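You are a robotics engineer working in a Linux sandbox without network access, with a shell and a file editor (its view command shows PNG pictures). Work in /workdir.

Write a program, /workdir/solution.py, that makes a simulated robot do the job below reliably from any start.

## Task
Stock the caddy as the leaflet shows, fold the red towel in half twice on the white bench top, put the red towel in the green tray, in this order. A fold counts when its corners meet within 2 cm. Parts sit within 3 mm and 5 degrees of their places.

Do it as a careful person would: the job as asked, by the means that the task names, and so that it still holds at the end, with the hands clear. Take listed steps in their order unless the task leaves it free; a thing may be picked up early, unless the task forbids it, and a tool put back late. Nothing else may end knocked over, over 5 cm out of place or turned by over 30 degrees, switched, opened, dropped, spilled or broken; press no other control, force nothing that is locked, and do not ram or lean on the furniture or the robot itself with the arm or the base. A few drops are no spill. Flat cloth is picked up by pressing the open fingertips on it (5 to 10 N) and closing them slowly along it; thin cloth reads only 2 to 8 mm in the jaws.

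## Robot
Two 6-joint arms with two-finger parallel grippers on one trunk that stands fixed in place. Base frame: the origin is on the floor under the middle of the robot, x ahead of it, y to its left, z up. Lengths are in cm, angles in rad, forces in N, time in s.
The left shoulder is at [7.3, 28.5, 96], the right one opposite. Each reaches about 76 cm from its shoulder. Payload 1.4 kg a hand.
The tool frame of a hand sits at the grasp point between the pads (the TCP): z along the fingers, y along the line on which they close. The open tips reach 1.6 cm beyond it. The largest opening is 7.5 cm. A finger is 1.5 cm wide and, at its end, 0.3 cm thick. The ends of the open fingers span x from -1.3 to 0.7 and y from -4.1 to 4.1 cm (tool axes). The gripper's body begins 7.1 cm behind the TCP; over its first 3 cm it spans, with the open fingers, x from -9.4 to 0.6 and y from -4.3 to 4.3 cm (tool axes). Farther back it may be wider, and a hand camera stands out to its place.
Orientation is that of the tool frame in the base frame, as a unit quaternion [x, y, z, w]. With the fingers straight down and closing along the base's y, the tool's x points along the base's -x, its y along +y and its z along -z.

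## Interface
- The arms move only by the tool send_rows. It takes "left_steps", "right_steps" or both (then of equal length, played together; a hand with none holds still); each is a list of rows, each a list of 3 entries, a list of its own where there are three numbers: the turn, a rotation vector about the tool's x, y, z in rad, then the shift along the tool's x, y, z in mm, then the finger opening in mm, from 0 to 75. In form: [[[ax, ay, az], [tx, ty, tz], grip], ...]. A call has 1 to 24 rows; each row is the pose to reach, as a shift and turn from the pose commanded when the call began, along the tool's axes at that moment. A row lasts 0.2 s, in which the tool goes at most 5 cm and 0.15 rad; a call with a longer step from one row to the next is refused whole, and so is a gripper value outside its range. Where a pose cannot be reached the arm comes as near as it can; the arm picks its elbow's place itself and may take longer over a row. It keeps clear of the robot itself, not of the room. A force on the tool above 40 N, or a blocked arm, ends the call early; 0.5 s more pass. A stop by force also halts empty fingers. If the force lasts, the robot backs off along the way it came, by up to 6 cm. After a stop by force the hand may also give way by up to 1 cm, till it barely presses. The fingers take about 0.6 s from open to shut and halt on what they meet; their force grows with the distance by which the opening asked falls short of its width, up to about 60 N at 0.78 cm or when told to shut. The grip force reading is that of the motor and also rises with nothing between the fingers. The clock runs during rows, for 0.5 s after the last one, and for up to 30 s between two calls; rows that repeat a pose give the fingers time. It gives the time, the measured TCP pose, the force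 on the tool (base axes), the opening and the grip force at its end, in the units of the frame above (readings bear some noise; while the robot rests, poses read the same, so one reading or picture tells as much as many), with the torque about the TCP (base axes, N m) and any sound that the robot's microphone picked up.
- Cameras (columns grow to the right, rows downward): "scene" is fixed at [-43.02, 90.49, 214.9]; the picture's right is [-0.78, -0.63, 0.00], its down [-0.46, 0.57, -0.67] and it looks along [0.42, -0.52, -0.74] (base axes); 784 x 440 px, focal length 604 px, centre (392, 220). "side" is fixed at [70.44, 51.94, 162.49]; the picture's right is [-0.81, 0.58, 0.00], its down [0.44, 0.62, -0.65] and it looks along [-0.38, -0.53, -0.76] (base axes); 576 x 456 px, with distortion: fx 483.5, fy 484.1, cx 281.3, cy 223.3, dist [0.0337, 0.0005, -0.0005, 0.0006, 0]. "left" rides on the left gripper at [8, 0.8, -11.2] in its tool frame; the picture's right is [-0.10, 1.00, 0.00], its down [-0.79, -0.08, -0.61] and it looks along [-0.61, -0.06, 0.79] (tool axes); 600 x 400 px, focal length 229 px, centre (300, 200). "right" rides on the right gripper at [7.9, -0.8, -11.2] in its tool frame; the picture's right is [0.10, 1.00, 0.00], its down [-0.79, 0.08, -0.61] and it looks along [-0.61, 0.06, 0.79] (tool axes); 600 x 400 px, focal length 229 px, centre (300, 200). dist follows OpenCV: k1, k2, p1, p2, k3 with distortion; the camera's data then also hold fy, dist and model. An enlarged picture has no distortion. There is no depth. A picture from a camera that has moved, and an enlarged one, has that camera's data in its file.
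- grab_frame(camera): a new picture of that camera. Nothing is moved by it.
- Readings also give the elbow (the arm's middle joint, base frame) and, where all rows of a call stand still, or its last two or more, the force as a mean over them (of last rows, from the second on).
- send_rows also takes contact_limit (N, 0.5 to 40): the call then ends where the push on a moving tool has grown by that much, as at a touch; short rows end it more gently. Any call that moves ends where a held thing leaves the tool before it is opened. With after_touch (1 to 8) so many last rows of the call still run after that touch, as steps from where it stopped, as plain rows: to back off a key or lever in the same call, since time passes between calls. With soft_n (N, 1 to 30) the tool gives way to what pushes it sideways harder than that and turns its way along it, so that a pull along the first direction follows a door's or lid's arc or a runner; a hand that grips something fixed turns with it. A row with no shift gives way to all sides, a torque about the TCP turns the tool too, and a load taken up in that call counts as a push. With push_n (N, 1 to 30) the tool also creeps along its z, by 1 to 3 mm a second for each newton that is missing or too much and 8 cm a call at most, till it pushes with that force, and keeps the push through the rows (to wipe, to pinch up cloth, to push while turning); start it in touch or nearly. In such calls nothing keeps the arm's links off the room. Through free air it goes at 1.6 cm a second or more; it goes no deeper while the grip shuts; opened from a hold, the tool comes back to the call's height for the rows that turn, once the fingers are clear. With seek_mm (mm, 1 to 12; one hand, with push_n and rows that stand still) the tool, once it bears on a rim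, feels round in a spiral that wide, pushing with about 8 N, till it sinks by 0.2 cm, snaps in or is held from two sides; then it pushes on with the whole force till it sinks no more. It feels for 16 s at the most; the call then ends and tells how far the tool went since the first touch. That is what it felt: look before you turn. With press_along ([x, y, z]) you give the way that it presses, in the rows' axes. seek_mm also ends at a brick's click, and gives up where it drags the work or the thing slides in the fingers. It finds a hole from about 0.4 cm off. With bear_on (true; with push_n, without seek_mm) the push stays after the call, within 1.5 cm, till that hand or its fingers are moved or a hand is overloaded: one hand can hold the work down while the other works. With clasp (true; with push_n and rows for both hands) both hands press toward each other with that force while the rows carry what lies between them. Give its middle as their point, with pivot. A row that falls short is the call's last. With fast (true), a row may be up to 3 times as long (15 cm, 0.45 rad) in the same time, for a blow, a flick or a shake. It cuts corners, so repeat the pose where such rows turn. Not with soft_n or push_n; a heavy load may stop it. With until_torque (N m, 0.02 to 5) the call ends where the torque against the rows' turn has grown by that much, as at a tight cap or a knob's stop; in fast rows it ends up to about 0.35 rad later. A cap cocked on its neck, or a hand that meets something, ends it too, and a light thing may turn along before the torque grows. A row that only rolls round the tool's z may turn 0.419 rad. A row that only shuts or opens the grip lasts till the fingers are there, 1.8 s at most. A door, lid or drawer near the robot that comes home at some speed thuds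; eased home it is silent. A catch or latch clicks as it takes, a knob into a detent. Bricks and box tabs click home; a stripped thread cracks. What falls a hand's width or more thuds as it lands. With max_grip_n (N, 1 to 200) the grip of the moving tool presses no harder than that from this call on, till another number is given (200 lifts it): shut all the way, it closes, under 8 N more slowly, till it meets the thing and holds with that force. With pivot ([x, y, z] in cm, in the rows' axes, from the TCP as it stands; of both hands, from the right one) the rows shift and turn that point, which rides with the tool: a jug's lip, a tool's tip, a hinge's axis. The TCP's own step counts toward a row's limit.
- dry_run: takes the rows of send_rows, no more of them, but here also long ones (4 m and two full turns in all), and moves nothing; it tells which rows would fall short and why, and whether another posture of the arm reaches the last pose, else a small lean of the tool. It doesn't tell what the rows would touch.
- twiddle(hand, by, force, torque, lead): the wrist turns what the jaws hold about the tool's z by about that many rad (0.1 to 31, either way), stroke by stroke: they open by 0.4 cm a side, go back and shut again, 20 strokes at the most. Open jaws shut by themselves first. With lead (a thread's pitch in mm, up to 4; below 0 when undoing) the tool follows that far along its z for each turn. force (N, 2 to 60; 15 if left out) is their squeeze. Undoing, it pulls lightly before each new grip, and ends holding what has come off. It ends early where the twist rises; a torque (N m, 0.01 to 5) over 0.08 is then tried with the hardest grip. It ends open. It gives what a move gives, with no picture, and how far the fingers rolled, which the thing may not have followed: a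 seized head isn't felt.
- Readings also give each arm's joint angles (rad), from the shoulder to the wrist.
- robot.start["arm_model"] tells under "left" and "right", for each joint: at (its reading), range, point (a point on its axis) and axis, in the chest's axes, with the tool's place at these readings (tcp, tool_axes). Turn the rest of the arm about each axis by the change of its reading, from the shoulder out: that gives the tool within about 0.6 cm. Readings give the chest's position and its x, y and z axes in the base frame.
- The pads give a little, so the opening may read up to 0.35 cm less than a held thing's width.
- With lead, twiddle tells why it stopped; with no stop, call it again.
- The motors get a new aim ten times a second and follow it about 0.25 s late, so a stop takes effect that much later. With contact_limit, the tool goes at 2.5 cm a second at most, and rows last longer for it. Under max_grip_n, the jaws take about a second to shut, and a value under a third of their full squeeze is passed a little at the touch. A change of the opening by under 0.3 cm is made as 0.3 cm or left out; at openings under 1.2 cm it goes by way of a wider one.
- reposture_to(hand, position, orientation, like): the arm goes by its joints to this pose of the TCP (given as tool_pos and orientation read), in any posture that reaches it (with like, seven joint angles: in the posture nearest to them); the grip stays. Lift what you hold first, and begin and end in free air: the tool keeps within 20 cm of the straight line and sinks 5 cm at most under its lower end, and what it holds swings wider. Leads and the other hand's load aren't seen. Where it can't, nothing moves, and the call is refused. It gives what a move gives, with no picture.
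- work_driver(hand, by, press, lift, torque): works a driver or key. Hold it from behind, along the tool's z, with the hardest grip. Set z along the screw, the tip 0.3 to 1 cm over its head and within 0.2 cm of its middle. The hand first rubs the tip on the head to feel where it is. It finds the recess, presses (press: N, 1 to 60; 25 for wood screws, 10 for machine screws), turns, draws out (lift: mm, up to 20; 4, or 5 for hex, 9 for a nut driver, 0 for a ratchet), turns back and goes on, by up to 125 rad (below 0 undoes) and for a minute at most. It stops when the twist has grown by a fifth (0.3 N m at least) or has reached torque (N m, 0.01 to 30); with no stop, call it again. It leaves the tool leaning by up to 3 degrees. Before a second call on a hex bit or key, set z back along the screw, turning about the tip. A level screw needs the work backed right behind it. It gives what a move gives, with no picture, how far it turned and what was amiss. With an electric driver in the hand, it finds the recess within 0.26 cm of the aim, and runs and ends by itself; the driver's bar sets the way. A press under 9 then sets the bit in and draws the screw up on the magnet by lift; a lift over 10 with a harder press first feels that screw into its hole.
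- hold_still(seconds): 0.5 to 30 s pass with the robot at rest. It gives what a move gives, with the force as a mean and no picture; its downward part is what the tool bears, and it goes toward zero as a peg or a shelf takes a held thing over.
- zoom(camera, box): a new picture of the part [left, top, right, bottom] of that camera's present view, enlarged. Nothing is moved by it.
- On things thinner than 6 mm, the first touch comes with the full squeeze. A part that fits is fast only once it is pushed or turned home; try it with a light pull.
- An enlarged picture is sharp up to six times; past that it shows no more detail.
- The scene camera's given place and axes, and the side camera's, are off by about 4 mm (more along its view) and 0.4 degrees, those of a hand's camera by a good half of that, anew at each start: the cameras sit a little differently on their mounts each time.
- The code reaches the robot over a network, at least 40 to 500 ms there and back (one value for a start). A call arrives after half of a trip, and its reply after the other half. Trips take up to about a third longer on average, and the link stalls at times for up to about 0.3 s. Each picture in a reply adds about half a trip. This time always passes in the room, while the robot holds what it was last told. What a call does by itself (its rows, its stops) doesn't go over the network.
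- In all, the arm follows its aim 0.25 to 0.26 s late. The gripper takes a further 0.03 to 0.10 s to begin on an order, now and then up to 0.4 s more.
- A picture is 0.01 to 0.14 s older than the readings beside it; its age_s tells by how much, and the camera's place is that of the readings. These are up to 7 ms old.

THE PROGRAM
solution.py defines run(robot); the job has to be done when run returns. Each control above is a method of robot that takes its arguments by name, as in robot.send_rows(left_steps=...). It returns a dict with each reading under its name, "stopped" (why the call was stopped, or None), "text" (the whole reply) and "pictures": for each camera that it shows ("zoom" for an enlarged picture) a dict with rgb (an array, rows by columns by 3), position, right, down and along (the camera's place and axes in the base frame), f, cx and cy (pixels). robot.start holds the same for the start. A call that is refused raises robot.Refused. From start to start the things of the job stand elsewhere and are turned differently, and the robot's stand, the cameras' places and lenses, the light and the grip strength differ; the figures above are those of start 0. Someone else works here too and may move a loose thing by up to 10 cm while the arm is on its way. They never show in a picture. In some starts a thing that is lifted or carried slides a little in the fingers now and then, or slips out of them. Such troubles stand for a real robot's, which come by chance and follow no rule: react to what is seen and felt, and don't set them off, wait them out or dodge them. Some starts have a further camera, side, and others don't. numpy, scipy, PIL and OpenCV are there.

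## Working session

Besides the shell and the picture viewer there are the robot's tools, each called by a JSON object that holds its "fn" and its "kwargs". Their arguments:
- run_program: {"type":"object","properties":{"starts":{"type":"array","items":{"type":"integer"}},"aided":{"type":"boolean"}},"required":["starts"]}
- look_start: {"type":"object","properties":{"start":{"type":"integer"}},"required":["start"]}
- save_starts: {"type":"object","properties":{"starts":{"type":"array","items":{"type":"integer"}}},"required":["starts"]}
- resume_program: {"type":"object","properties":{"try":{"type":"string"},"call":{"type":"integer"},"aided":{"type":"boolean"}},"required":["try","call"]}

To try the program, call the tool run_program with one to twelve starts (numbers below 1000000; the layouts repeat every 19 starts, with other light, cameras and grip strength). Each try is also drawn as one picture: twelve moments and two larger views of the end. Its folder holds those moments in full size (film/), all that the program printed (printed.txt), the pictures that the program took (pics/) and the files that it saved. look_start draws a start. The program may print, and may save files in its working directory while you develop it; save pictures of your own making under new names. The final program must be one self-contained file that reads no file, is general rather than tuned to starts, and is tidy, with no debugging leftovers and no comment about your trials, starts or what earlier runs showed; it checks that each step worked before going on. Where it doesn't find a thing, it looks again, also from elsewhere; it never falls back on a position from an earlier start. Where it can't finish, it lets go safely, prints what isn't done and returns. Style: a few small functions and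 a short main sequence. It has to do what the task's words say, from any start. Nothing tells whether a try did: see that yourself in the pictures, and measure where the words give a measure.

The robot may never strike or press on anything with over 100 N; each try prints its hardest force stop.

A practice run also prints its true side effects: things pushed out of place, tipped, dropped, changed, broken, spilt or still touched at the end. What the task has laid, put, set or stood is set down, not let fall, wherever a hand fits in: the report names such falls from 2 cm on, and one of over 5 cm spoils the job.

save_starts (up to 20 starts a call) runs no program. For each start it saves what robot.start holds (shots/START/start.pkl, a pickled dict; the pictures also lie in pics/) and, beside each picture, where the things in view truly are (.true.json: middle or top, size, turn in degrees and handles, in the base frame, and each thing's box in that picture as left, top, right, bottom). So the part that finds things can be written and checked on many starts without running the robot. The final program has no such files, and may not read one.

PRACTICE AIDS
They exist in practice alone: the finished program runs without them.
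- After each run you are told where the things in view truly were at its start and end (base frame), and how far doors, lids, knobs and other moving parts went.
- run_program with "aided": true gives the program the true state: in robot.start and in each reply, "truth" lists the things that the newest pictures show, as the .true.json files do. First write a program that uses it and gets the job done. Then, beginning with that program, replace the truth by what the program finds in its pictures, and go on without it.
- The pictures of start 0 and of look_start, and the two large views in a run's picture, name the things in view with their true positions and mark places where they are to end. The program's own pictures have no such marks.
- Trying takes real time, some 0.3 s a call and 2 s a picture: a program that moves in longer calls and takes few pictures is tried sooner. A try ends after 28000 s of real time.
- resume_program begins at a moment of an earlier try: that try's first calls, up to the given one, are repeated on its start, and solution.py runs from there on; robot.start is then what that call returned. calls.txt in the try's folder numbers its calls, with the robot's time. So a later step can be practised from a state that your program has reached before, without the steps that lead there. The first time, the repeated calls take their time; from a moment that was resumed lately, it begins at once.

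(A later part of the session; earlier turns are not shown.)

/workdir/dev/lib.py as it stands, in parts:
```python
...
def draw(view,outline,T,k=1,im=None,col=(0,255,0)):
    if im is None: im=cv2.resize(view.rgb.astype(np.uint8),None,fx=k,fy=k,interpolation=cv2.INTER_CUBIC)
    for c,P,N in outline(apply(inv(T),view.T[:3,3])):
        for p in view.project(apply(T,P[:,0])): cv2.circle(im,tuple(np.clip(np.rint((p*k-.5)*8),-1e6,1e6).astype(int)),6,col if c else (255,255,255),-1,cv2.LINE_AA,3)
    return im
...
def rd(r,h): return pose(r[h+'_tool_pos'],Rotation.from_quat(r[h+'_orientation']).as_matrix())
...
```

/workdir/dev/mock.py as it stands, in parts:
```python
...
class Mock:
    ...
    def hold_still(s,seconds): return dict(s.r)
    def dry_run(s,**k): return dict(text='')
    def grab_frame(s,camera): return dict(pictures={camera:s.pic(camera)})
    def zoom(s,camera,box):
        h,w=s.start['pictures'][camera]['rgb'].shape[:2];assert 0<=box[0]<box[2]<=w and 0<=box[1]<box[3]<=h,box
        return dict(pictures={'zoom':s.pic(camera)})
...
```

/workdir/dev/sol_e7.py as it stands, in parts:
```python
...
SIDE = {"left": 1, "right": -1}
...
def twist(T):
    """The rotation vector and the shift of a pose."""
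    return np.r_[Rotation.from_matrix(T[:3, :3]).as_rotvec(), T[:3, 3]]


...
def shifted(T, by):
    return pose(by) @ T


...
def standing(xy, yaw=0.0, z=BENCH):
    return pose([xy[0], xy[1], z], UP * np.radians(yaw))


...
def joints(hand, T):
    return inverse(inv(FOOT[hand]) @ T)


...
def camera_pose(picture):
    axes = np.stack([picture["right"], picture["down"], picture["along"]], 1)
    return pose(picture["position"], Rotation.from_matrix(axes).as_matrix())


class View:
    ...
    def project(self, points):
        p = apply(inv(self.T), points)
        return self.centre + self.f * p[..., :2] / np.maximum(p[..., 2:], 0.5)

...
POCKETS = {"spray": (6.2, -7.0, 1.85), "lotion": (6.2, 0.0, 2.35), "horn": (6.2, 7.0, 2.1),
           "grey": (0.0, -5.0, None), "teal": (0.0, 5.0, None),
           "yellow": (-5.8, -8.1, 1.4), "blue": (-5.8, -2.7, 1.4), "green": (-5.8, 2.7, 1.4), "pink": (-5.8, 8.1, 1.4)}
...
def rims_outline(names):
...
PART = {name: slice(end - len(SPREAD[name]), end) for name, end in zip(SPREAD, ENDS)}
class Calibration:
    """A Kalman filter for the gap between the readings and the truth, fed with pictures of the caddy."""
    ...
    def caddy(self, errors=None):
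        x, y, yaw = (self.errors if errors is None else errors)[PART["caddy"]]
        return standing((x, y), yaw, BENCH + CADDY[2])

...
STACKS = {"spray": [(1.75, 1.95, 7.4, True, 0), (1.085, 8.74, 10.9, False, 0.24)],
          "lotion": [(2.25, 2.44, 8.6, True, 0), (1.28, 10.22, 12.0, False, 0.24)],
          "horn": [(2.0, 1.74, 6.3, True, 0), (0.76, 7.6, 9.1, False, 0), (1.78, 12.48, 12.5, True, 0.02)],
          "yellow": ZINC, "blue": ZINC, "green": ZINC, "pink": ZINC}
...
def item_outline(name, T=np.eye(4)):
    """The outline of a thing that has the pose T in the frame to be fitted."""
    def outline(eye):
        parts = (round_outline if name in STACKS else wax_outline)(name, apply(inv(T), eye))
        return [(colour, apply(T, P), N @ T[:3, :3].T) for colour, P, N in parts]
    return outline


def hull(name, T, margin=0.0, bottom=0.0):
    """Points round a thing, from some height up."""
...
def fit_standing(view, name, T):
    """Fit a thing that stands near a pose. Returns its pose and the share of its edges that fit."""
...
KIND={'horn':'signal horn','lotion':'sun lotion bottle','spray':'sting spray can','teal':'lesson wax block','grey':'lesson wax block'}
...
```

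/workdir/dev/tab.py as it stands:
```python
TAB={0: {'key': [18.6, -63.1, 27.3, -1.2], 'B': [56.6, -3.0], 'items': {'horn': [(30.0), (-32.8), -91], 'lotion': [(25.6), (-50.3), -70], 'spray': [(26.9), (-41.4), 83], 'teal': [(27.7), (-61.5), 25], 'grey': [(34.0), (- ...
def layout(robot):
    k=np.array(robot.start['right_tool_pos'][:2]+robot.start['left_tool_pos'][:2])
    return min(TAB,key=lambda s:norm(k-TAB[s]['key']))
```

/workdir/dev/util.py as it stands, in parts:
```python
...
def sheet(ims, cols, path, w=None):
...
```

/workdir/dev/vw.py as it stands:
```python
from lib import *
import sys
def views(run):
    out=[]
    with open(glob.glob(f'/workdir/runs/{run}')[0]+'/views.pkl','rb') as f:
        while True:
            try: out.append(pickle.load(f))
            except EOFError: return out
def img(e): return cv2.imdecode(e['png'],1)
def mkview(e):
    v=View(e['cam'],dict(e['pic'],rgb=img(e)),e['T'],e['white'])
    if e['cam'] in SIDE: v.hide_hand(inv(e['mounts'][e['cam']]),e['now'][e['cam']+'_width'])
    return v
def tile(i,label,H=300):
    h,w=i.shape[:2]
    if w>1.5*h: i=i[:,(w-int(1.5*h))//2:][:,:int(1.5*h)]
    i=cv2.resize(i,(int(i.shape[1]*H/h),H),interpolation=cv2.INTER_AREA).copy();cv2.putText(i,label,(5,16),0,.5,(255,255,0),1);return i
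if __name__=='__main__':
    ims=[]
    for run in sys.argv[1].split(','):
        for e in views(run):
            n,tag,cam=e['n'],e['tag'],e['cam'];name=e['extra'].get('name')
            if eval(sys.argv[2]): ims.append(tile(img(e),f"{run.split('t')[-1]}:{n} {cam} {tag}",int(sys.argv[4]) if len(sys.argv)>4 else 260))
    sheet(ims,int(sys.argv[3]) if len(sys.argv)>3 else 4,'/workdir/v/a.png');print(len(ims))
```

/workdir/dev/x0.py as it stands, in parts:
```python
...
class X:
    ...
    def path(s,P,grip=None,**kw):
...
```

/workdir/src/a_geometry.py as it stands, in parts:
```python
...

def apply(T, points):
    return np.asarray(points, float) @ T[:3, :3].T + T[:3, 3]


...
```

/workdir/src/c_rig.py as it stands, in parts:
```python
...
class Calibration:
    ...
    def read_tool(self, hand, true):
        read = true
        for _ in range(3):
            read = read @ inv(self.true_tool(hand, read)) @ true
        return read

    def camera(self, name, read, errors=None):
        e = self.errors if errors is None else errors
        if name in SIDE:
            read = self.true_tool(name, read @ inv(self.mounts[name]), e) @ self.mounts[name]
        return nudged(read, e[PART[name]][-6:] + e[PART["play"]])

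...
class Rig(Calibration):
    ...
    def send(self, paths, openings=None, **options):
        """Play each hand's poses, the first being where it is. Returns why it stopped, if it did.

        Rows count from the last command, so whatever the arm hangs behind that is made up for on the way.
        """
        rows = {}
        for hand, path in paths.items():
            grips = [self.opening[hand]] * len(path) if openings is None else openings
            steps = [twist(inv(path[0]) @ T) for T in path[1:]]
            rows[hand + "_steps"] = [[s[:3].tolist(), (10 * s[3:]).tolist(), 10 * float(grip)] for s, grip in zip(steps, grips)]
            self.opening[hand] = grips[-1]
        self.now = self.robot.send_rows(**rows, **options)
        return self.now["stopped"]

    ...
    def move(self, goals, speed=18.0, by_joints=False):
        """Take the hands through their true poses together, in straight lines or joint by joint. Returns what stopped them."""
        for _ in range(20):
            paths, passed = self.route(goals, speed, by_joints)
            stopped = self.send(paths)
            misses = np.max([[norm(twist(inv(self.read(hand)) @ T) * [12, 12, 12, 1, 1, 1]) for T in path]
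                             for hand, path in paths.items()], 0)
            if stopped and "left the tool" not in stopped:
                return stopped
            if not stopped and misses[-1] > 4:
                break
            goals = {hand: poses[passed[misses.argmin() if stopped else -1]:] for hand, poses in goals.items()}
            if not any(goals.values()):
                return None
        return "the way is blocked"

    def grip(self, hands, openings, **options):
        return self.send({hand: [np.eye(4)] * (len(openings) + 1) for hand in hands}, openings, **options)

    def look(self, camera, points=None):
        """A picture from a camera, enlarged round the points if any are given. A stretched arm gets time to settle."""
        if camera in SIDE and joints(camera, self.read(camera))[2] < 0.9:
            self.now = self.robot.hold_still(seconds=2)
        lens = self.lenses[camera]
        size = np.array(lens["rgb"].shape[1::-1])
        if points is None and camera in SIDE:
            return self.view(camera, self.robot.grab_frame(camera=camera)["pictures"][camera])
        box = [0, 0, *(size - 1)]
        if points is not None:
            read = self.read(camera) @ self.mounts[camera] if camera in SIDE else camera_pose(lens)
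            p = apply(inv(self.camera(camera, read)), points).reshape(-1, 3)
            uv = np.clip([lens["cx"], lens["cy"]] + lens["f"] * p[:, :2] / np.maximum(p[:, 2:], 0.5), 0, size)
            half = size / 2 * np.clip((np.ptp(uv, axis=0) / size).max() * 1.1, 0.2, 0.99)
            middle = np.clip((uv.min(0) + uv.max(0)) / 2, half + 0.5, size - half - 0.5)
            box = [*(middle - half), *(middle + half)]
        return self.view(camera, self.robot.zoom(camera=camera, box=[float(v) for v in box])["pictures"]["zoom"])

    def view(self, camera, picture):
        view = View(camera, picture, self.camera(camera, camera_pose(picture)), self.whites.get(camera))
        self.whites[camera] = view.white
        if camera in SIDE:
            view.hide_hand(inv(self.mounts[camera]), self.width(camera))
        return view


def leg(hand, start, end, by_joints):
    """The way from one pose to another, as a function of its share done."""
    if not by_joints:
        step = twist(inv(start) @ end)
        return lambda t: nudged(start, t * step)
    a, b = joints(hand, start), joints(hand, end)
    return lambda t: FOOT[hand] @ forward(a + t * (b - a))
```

View /workdir/v/a.png

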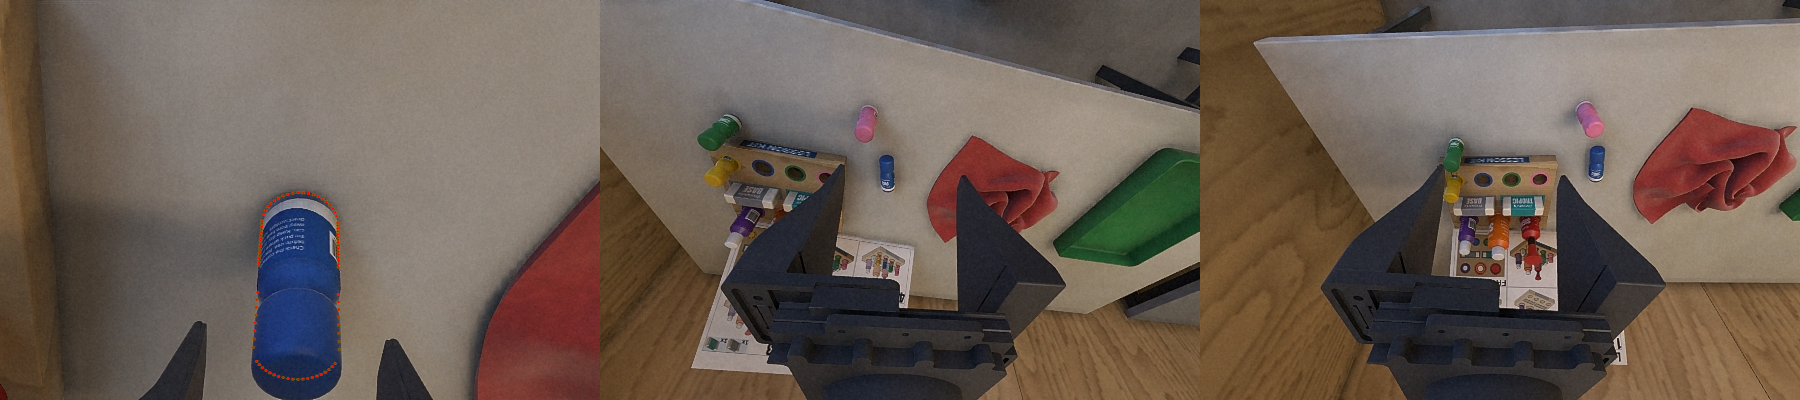

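```bash
cd /workdir/dev; cat > q9.py <<'E'
from vw import *
V=views('012_start34')
for e in V:
    if e['tag']=='take' and e['cam']=='right':
        n=e['extra']['name'];v=mkview(e);T=e['extra']['things'][n];uv=v.project(hull(n,T,2.5));print(e['n'],n,uv.min(0),uv.max(0),v.f,v.centre,e['pic'].keys())
e=V[51];v=mkview(e);T=e['extra']['things']['blue']
for dx in (-1.2,-.6,0,.6): F,s=fit_standing(v,'blue',shifted(T,[dx,0,0]));print(dx,F[:2,3],s)
print(v.project(hull('blue',standing((54.5,-21)))).max(0))
E
python3 q9.py | cut -c1-150
```

```text
14 spray [ 155.73 -146.2 ] [453.8  364.73] 518.1 [280.8 451.4] dict_keys(['position', 'right', 'down', 'along', 'f', 'cx', 'cy', 'age_s', 'rgb'])
15 spray [168.02 -25.97] [445.59 387.17] 404.4 [297.4 259.8] dict_keys(['position', 'right', 'down', 'along', 'f', 'cx', 'cy', 'age_s', 'rgb'])
21 spray [ 137.7  -252.67] [468.87 363.86] 548.8 [273.6 478.1] dict_keys(['position', 'right', 'down', 'along', 'f', 'cx', 'cy', 'age_s', 'rgb'])
22 spray [166.86 -29.39] [432.32 392.65] 394.3 [294.4 262.8] dict_keys(['position', 'right', 'down', 'along', 'f', 'cx', 'cy', 'age_s', 'rgb'])
26 lotion [ 136.87 -189.6 ] [464.5  363.09] 515.2 [281.  448.8] dict_keys(['position', 'right', 'down', 'along', 'f', 'cx', 'cy', 'age_s', 'rgb'])
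27 lotion [146.75 -32.16] [433.1  385.87] 368.5 [296.7 271.8] dict_keys(['position', 'right', 'down', 'along', 'f', 'cx', 'cy', 'age_s', 'rgb'])
31 horn [  80.98 -578.63] [527.37 372.1 ] 616.7 [258.3 537.3] dict_keys(['position', 'right', 'down', 'along', 'f', 'cx', 'cy', 'age_s', 'rgb'])
32 horn [191.27  -8.63] [424.88 408.16] 316.8 [295.2 211.6] dict_keys(['position', 'right', 'down', 'along', 'f', 'cx', 'cy', 'age_s', 'rgb'])
38 grey [163.38  19.01] [428.4 381.8] 396.7 [275.3 296.2] dict_keys(['position', 'right', 'down', 'along', 'f', 'cx', 'cy', 'age_s', 'rgb'])
42 teal [165.06  14.12] [440.   380.38] 381.6 [283.3 314.3] dict_keys(['position', 'right', 'down', 'along', 'f', 'cx', 'cy', 'age_s', 'rgb'])
46 yellow [162.75  19.16] [440.44 382.16] 557.6 [289.  445.3] dict_keys(['position', 'right', 'down', 'along', 'f', 'cx', 'cy', 'age_s', 'rgb'])
47 yellow [ 96.87 -51.66] [477.85 403.91] 641.5 [293.8 311.5] dict_keys(['position', 'right', 'down', 'along', 'f', 'cx', 'cy', 'age_s', 'rgb'])
51 blue [157.8   47.13] [439.01 402.19] 589.9 [287.6 408.5] dict_keys(['position', 'right', 'down', 'along', 'f', 'cx', 'cy', 'age_s', 'rgb'])
61 blue [161.78  17.67] [440.01 381.28] 566.9 [293.7 442.3] dict_keys(['position', 'right', 'down', 'along', 'f', 'cx', 'cy', 'age_s', 'rgb'])
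62 blue [216.28 106.67] [381.99 327.85] 627.7 [296.6 492.1] dict_keys(['position', 'right', 'down', 'along', 'f', 'cx', 'cy', 'age_s', 'rgb'])
72 blue [161.48  18.8 ] [439.82 382.19] 566.2 [291.3 441. ] dict_keys(['position', 'right', 'down', 'along', 'f', 'cx', 'cy', 'age_s', 'rgb'])
73 blue [215.19 106.1 ] [381.4  327.58] 628.3 [299.  489.2] dict_keys(['position', 'right', 'down', 'along', 'f', 'cx', 'cy', 'age_s', 'rgb'])
83 blue [161.54  17.54] [441.3  381.72] 558.4 [285.7 438.2] dict_keys(['position', 'right', 'down', 'along', 'f', 'cx', 'cy', 'age_s', 'rgb'])
84 blue [215.64 106.89] [381.58 328.29] 624.9 [296.9 491.7] dict_keys(['position', 'right', 'down', 'along', 'f', 'cx', 'cy', 'age_s', 'rgb'])
-1.2 [ 53.93 -20.86] 0.09090909361839294
-0.6 [ 56.15 -20.46] 0.5452781915664673
0 [ 56.15 -20.46] 0.5454545617103577
0.6 [ 56.16 -20.46] 0.5340909361839294
[340.6  346.13]
```

```bash
cd /workdir/dev; cat > q9.py <<'E'
from vw import *
import os
D=[]
for r in sorted(glob.glob('/workdir/runs/01[12]_*')):
    if not os.path.exists(r+'/views.pkl'): continue
    for e in views(os.path.basename(r)):
        c=e['cam']
        if c in SIDE:
            d=twist(inv(rd(e['now'],c)@e['mounts'][c])@camera_pose(e['pic']));m=norm(d*[15,15,15,1,1,1]);D.append(m)
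            if m>.15: print(r[-10:],e['n'],e['tag'],d,e['pic']['age_s'],joints(c,rd(e['now'],c)))
print(np.percentile(D,[50,75,90,97]))
e=views('012_start34')[51];print(e['now']['text'][:600])
E
python3 q9.py | cut -c1-170|tail -40
```

```text
12_start28 39 sight [-0.    0.   -0.    0.11 -0.   -0.1 ] 0.03 [-0.21  0.24  1.47  1.12  1.6  -0.01]
12_start28 53 sight [-0.   -0.    0.   -0.16 -0.05 -0.07] 0.046 [-0.19  0.69  1.41  0.69  1.6  -0.01]
12_start28 79 start [ 0.    0.   -0.    0.15 -0.04  0.02] 0.036 [ 0.28  0.54  0.97  1.08  1.6  -0.  ]
12_start31 7 cal [ 0.   -0.   -0.    0.15  0.03  0.01] 0.095 [-0.52  0.79  0.92  0.73  0.95  0.6 ]
12_start31 8 cal [ 0.   -0.   -0.    0.02 -0.12  0.09] 0.094 [-0.65  0.57  0.99  0.84  1.21  0.36]
12_start31 19 take [ 0.   -0.    0.   -0.06 -0.13  0.  ] 0.109 [ 0.59 -0.04  2.28  0.27  1.52 -0.02]
12_start31 28 sight [ 0.    0.   -0.    0.1  -0.14  0.02] 0.099 [0.25 0.98 1.04 0.53 0.89 0.68]
12_start31 34 seated [ 0.   -0.   -0.    0.13 -0.06 -0.03] 0.119 [0.1  0.89 0.69 1.38 0.64 1.61]
12_start31 58 sight [ 0.    0.   -0.   -0.02  0.04  0.15] 0.12 [ 0.05  0.31  1.37  1.21  1.76 -0.78]
12_start34 3 cal [ 0.    0.    0.    0.06 -0.21 -0.04] 0.023 [-0.37  0.1   1.95  0.48  1.83 -0.31]
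12_start34 7 cal [ 0.   -0.   -0.    0.11 -0.18 -0.05] 0.031 [-0.42  0.68  1.15  0.58  0.77  0.7 ]
12_start34 8 cal [-0.   -0.   -0.    0.14 -0.    0.06] 0.049 [-0.71  0.67  0.87  0.84  1.19  0.36]
12_start34 14 take [-0.   -0.   -0.   -0.11 -0.12  0.04] 0.033 [ 0.46  0.01  2.29  0.28  1.59 -0.  ]
12_start34 31 take [ 0.01 -0.   -0.   -0.05 -0.12 -0.1 ] 0.033 [-0.56  0.83  1.15  0.33  1.59  0.02]
12_start34 40 sight [-0.   -0.   -0.   -0.12 -0.07 -0.06] 0.045 [-0.2   1.15  0.61  1.31  1.54 -1.75]
12_start34 41 seated [-0.    0.    0.   -0.16 -0.03 -0.04] 0.037 [-0.2   0.9   0.61  1.38  1.52 -1.74]
12_start34 44 sight [-0.   -0.   -0.   -0.15 -0.04 -0.05] 0.035 [-0.06  1.26  0.4   1.49  1.67 -1.6 ]
12_start34 45 seated [-0.   -0.   -0.   -0.12 -0.07 -0.01] 0.043 [-0.05  0.93  0.5   1.48  1.66 -1.6 ]
12_start34 51 take [ 0.01  0.   -0.   -0.03 -0.4  -0.14] 0.045 [0.18 0.8  1.25 0.78 1.55 0.05]
12_start34 52 survey [ 0.02  0.   -0.   -0.06 -0.37  0.03] 0.024 [0.26 0.14 1.61 1.29 1.53 0.19]
12_start34 108 flat1 [ 0.   -0.    0.    0.1   0.11  0.06] 0.022 [-0.52  0.37  1.14  1.38  1.54  0.  ]
12_start37 3 cal [ 0.   -0.    0.    0.04 -0.1  -0.09] 0.046 [-0.35 -0.56  2.43  0.7   1.95 -0.45]
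[0.08 0.11 0.15 0.18]
t: 370.0
left_tool_pos: [24.39, 39.42, 102.11]
left_orientation: [-0.205, 0.968, 0.019, 0.144]
left_ft_force: [-0.2, -1.3, -0.6]
left_moment: [0.0, 0.01, 0.01]
left_width: 7.51
left_gripper_force: 0.0
left_joint angles: [-0.494, -0.33, 0.0, 1.925, 1.26, 1.527, -0.072]
left_elbow: [0.19, 26.88, 121.0]
right_tool_pos: [53.72, -21.55, 84.01]
right_orientation: [-0.063, 0.986, 0.007, 0.151]
right_ft_force: [-5.1, -0.9, 0.7]
right_moment: [0.0, 0.05, -0.05]
right_width: 4.45
right_gripper_force: 0.1
right_joint angles: [0.178, 0.803, 0.0, 1.253, 0.784, 1.59, 0.045]
right_elbow: [26.7, -26.29, 114.3
```

```bash
cd /workdir/dev; cat > q9.py <<'E'
from vw import *
V=views('012_start34');ims=[]
for n in (50,51,52,53,54):
    e=V[n];v=mkview(e);c=Calibration(e['mounts']);c.errors=e['errors'];im=draw(v,rims_outline(POCKETS),c.caddy())
    im=draw(v,item_outline('pink'),standing((40.2,-26.4)),im=im);im=draw(v,item_outline('green'),standing((46.2,-47.5)),im=im)
    print(n,e['errors'][PART['right']],e['errors'][PART['caddy']],e['now']['t'],e['now']['right_ft_force'])
    if n in (52,53): ims.append(cv2.resize(im[50:280,50:380],None,fx=2.5,fy=2.5))
sheet(ims,3,'/workdir/v/a.png')
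E
python3 q9.py | cut -c1-220
```

```text
50 [ 0.    0.01 -0.01 -0.04  0.02 -0.04  0.    0.    0.   -0.76 -0.05  0.04 -0.   -0.   -0.   -0.15  0.04 -0.  ] [ 58.77 -40.22   0.45] 364.8 [6.4, -2.4, 3.7]
51 [ 0.    0.01 -0.01 -0.04  0.02 -0.04  0.    0.    0.   -0.76 -0.05  0.04 -0.   -0.   -0.   -0.15  0.04 -0.  ] [ 58.77 -40.22   0.45] 370.0 [-5.1, -0.9, 0.7]
52 [ 0.    0.01 -0.01 -0.04  0.02 -0.04  0.    0.    0.   -0.76 -0.05  0.04 -0.   -0.   -0.   -0.15  0.04 -0.  ] [ 58.77 -40.22   0.45] 381.3 [2.5, 0.3, 0.2]
53 [ 0.    0.01 -0.01 -0.04  0.02 -0.04  0.    0.    0.   -0.76 -0.05  0.04 -0.   -0.   -0.   -0.15  0.04 -0.  ] [ 58.77 -40.22   0.45] 383.1 [-0.7, 0.3, -2.8]
54 [ 0.    0.01 -0.01 -0.04  0.02 -0.04  0.    0.    0.   -0.76 -0.05  0.04 -0.   -0.   -0.   -0.15  0.04 -0.  ] [ 58.77 -40.22   0.45] 385.0 [-6.6, 5.2, -5.3]
```

View /workdir/v/a.png

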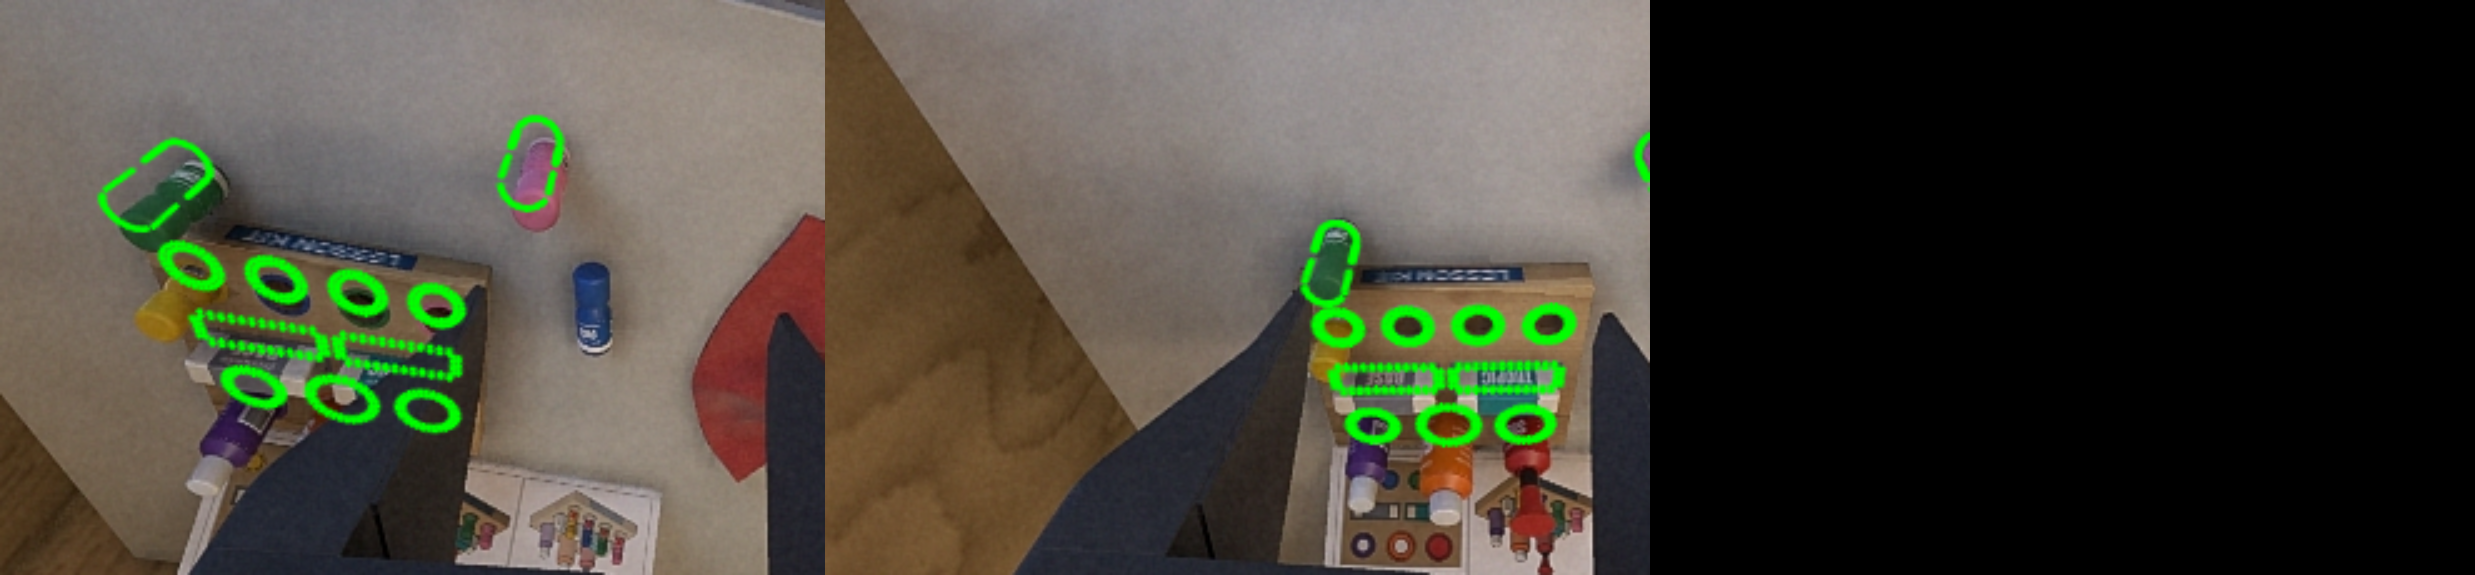

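```bash
cd /workdir/runs; tail -n 3 012_start27/printed.txt | cut -c1-300; grep -c "passed its limit" 01[12]_*/log.txt | grep -v ":0" ; grep -h -B1 -A1 "passed its limit" 011_*/log.txt | cut -c1-130 | head -40; sed -n 75,99p ../dev/e6.py
```

```text
011_start6/log.txt:1
011_start7/log.txt:1
012_start19/log.txt:2
012_start21/log.txt:2
012_start27/log.txt:1
012_start31/log.txt:1
[329 403 p83] not flat
[336 410 p83] STOP stopped in row 3 (right hand): the force on the tool passed its limit at 44 N (the readings are from after the
[341 416 p83] lift2 w 0.0 0.0 24.6 25.2 75.1 | 53.6 26.2 74.6 | 52.5 -15.5 74.3 | 24.4 -14.6 74.3 0.95 76.5 tips [39.3 23.5 79.4] 
--
[585 895 p76] under4 w 7.05 7.5 42.2 -8.7 74.5 | 36.8 -8.2 74.3 | 44.0 -5.7 74.6 | 41.5 -9.3 74.8 0.29 77.3 tips
[586 899 p76] STOP stopped in row 2 (left hand): the force on the tool passed its limit at 40 N (the readings are from after the 
[586 902 p77] pinch4 w 6.35 7.5 42.2 -8.7 74.5 | 36.8 -8.2 74.3 | 44.0 -5.7 74.6 | 41.5 -9.3 74.8 0.29 77.3 tips
def x_transfer(rig,B,var,C):
    s=var['s'];kind,off,lam,op=var['t'];K=C.mean(0)[:2];h='left';travel(rig,{'right':parked('right')})
    a=np.array([0,-s])*(-1 if kind=='A' else 1)       # outward from the gripped end
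    G=K+[-off,0]+(a*19.5 if kind=='A' else 0);sg=int(a[1])
    if kind in 'AD':
        def face(depth,z,w):
            c=np.r_[-a*np.cos(np.radians(lam)),np.sin(np.radians(lam))];t=np.r_[G-a*depth,z]+c*(w/2+.3)
            return fingertips(h,t[:2],t[2],0,-sg*lam)
        rig.opening[h]=op;travel(rig,{h:face(-3,14,op)});rig.move({h:[face(-3,2,op)]},10);rig.move({h:[face(-2.5,-.7,op)]},5)
        d=.5 if lam>25 else -.5
        rig.move({h:[face(d,-.7,op)]},4);report(rig,'under4',(h,))
        W=list(np.arange(op-.7,1.3,-.7));T0=rig.read(h);F0=face(d,0,op)
        rig.send({h:[T0]+[shifted(T0,(face(d+.3*(op-w),0,w)-F0)[:3,3]) for w in W+W[-1:]]},W+[0]);yaw=0
    else:
        d=unit(np.array([-.8,s*1.])) if kind=='C' else -a
        yaw=heading(d);sp={h:(G+d*(2.6 if kind=='C' else 1.8),yaw)};hover(rig,sp,op);report(rig,'under4',(h,));pinch(rig,sp,op);lam=0
    report(rig,'pinch4',(h,))
    p=tips(rig,h)[:2];rig.move({h:[holding(h,p-a*d_,z,yaw,-sg*lam*f) for d_,z,f in ((1,5,.8),(7,13,.4),(13,27,0))]},8)
    report(rig,'lift4',('side',))
    tr=B[:2]+[-17,36];a2=ray(180);turn=90*sg
    E=tr+[-9.3,(7.3-off)*sg*(1 if kind!='C' else .75)]
    P=[holding(h,E-a2*d,z+.4,yaw+turn,-sg*l*(kind in 'AD')) for d,z,l in [(21.5,26,0),(21,20,0)]+lay_path(19,28,.2)[2:]]
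    rig.move({h:[holding(h,(tips(rig,h)[:2]+tr+[10,0])/2,27,yaw+turn/2)]+P[:1]},12);report(rig,'hang5',('side',))
    rig.move({h:P[1:]},8);report(rig,'tray held',('side',))
    let_go(rig,[h],4.5,a2*1.5);C=overview(rig,'end',tr,['left']);rig.say('END %.1f'%spread_of(C),(C-C.mean(0)).round(1).tolist(),'K',C.mean(0)[:2]-tr)
```

```bash
cd /workdir; python3 - <<'E'
import re
p='dev/tab.py';s=open(p).read()
s=s[:s.index('def layout')]+'''def layout(robot):
    tr=robot.start['truth'];B=[t for t in tr if t['name']=='white bench top'][0]['top'][:2]
    def cost(s):
        P=np.array([v[:2] for v in TAB[s]['items'].values()])
        return 9*norm(np.subtract(B,TAB[s]['B']))+sum(norm(np.subtract(t['centre'][:2],TAB[s]['items'][k][:2])) for k,n in KIND.items() if k in STACKS for t in tr if t['name']==n)+sum(norm(P-t['centre'][:2],axis=1).min() for t in tr if t['name']=='face zinc stick')
    return min(TAB,key=cost)
'''
open(p,'w').write(s)

p='src/c_rig.py';s=open(p).read()
old=s[s.index('    def look(self, camera, points=None):'):s.index('    def view(self, camera, picture):')]
new='''    def picture(self, camera, points):
        lens = self.lenses[camera]
        size = np.array(lens["rgb"].shape[1::-1])
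        if points is None and camera in SIDE:
            return self.robot.grab_frame(camera=camera)["pictures"][camera]
        box = [0, 0, *(size - 1)]
        if points is not None:
            read = self.read(camera) @ self.mounts[camera] if camera in SIDE else camera_pose(lens)
            p = apply(inv(self.camera(camera, read)), points).reshape(-1, 3)
            uv = np.clip([lens["cx"], lens["cy"]] + lens["f"] * p[:, :2] / np.maximum(p[:, 2:], 0.5), 0, size)
            half = size / 2 * np.clip((np.ptp(uv, axis=0) / size).max() * 1.1, 0.2, 0.99)
            middle = np.clip((uv.min(0) + uv.max(0)) / 2, half + 0.5, size - half - 0.5)
            box = [*(middle - half), *(middle + half)]
        return self.robot.zoom(camera=camera, box=[float(v) for v in box])["pictures"]["zoom"]

    def look(self, camera, points=None):
        """A picture from a camera that is at rest, enlarged round the points if any are given."""
        if camera in SIDE and joints(camera, self.read(camera))[2] < 0.9:
            self.now = self.robot.hold_still(seconds=2)
        for _ in range(4):
            picture = self.picture(camera, points)
            if camera not in SIDE or apart(self.read(camera) @ self.mounts[camera], camera_pose(picture), 25) < 0.2:
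                break
            self.now = self.robot.hold_still(seconds=1)
        return self.view(camera, picture)

'''
s=s.replace(old,new)
s=s.replace('''            misses = np.max([[norm(twist(inv(self.read(hand)) @ T) * [12, 12, 12, 1, 1, 1]) for T in path]
                             for hand, path in paths.items()], 0)
''','''            misses = np.max([[apart(self.read(hand), T) for T in path] for hand, path in paths.items()], 0)
''')
s=s.replace('''    def grip(self, hands''','''    def would_meet(self, goals):
        """Whether the arms would be in each other's way at these true poses."""
        steps = {hand: twist(inv(self.read(hand)) @ self.read_tool(hand, T)) for hand, T in goals.items()}
        rows = {hand + "_steps": [row(step, self.opening[hand])] for hand, step in steps.items()}
        return "other arm" in self.robot.dry_run(**rows)["text"]

    def grip(self, hands''')
s=s.replace('''            steps = [twist(inv(path[0]) @ T) for T in path[1:]]
            rows[hand + "_steps"] = [[s[:3].tolist(), (10 * s[3:]).tolist(), 10 * float(grip)] for s, grip in zip(steps, grips)]
''','''            rows[hand + "_steps"] = [row(twist(inv(path[0]) @ T), grip) for T, grip in zip(path[1:], grips)]
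''')
s=s.replace('''def leg(hand, start''','''def row(step, opening):
    return [step[:3].tolist(), (10 * step[3:]).tolist(), 10 * float(opening)]


def leg(hand, start''')
open(p,'w').write(s)

p='src/a_geometry.py';s=open(p).read()
s=s.replace('''def apply(T, points):''','''def apart(A, B, lever=12):
    """How far two poses are from each other, a turn counting as the way that the end of a lever goes."""
    return norm(twist(inv(A) @ B) * np.repeat([lever, 1], 3))


def apply(T, points):''')
open(p,'w').write(s)
E
grep -h " dry " runs/00[5-9]_*/log.txt runs/010_*/log.txt 2>/dev/null| cut -c1-420 | awk 'NR%7==1' | head -6
```

```text
[158 247 p35] dry left ['stopped', 'text', 'every row is in reach', 'truth', 'pictures'] every row is in reach
```

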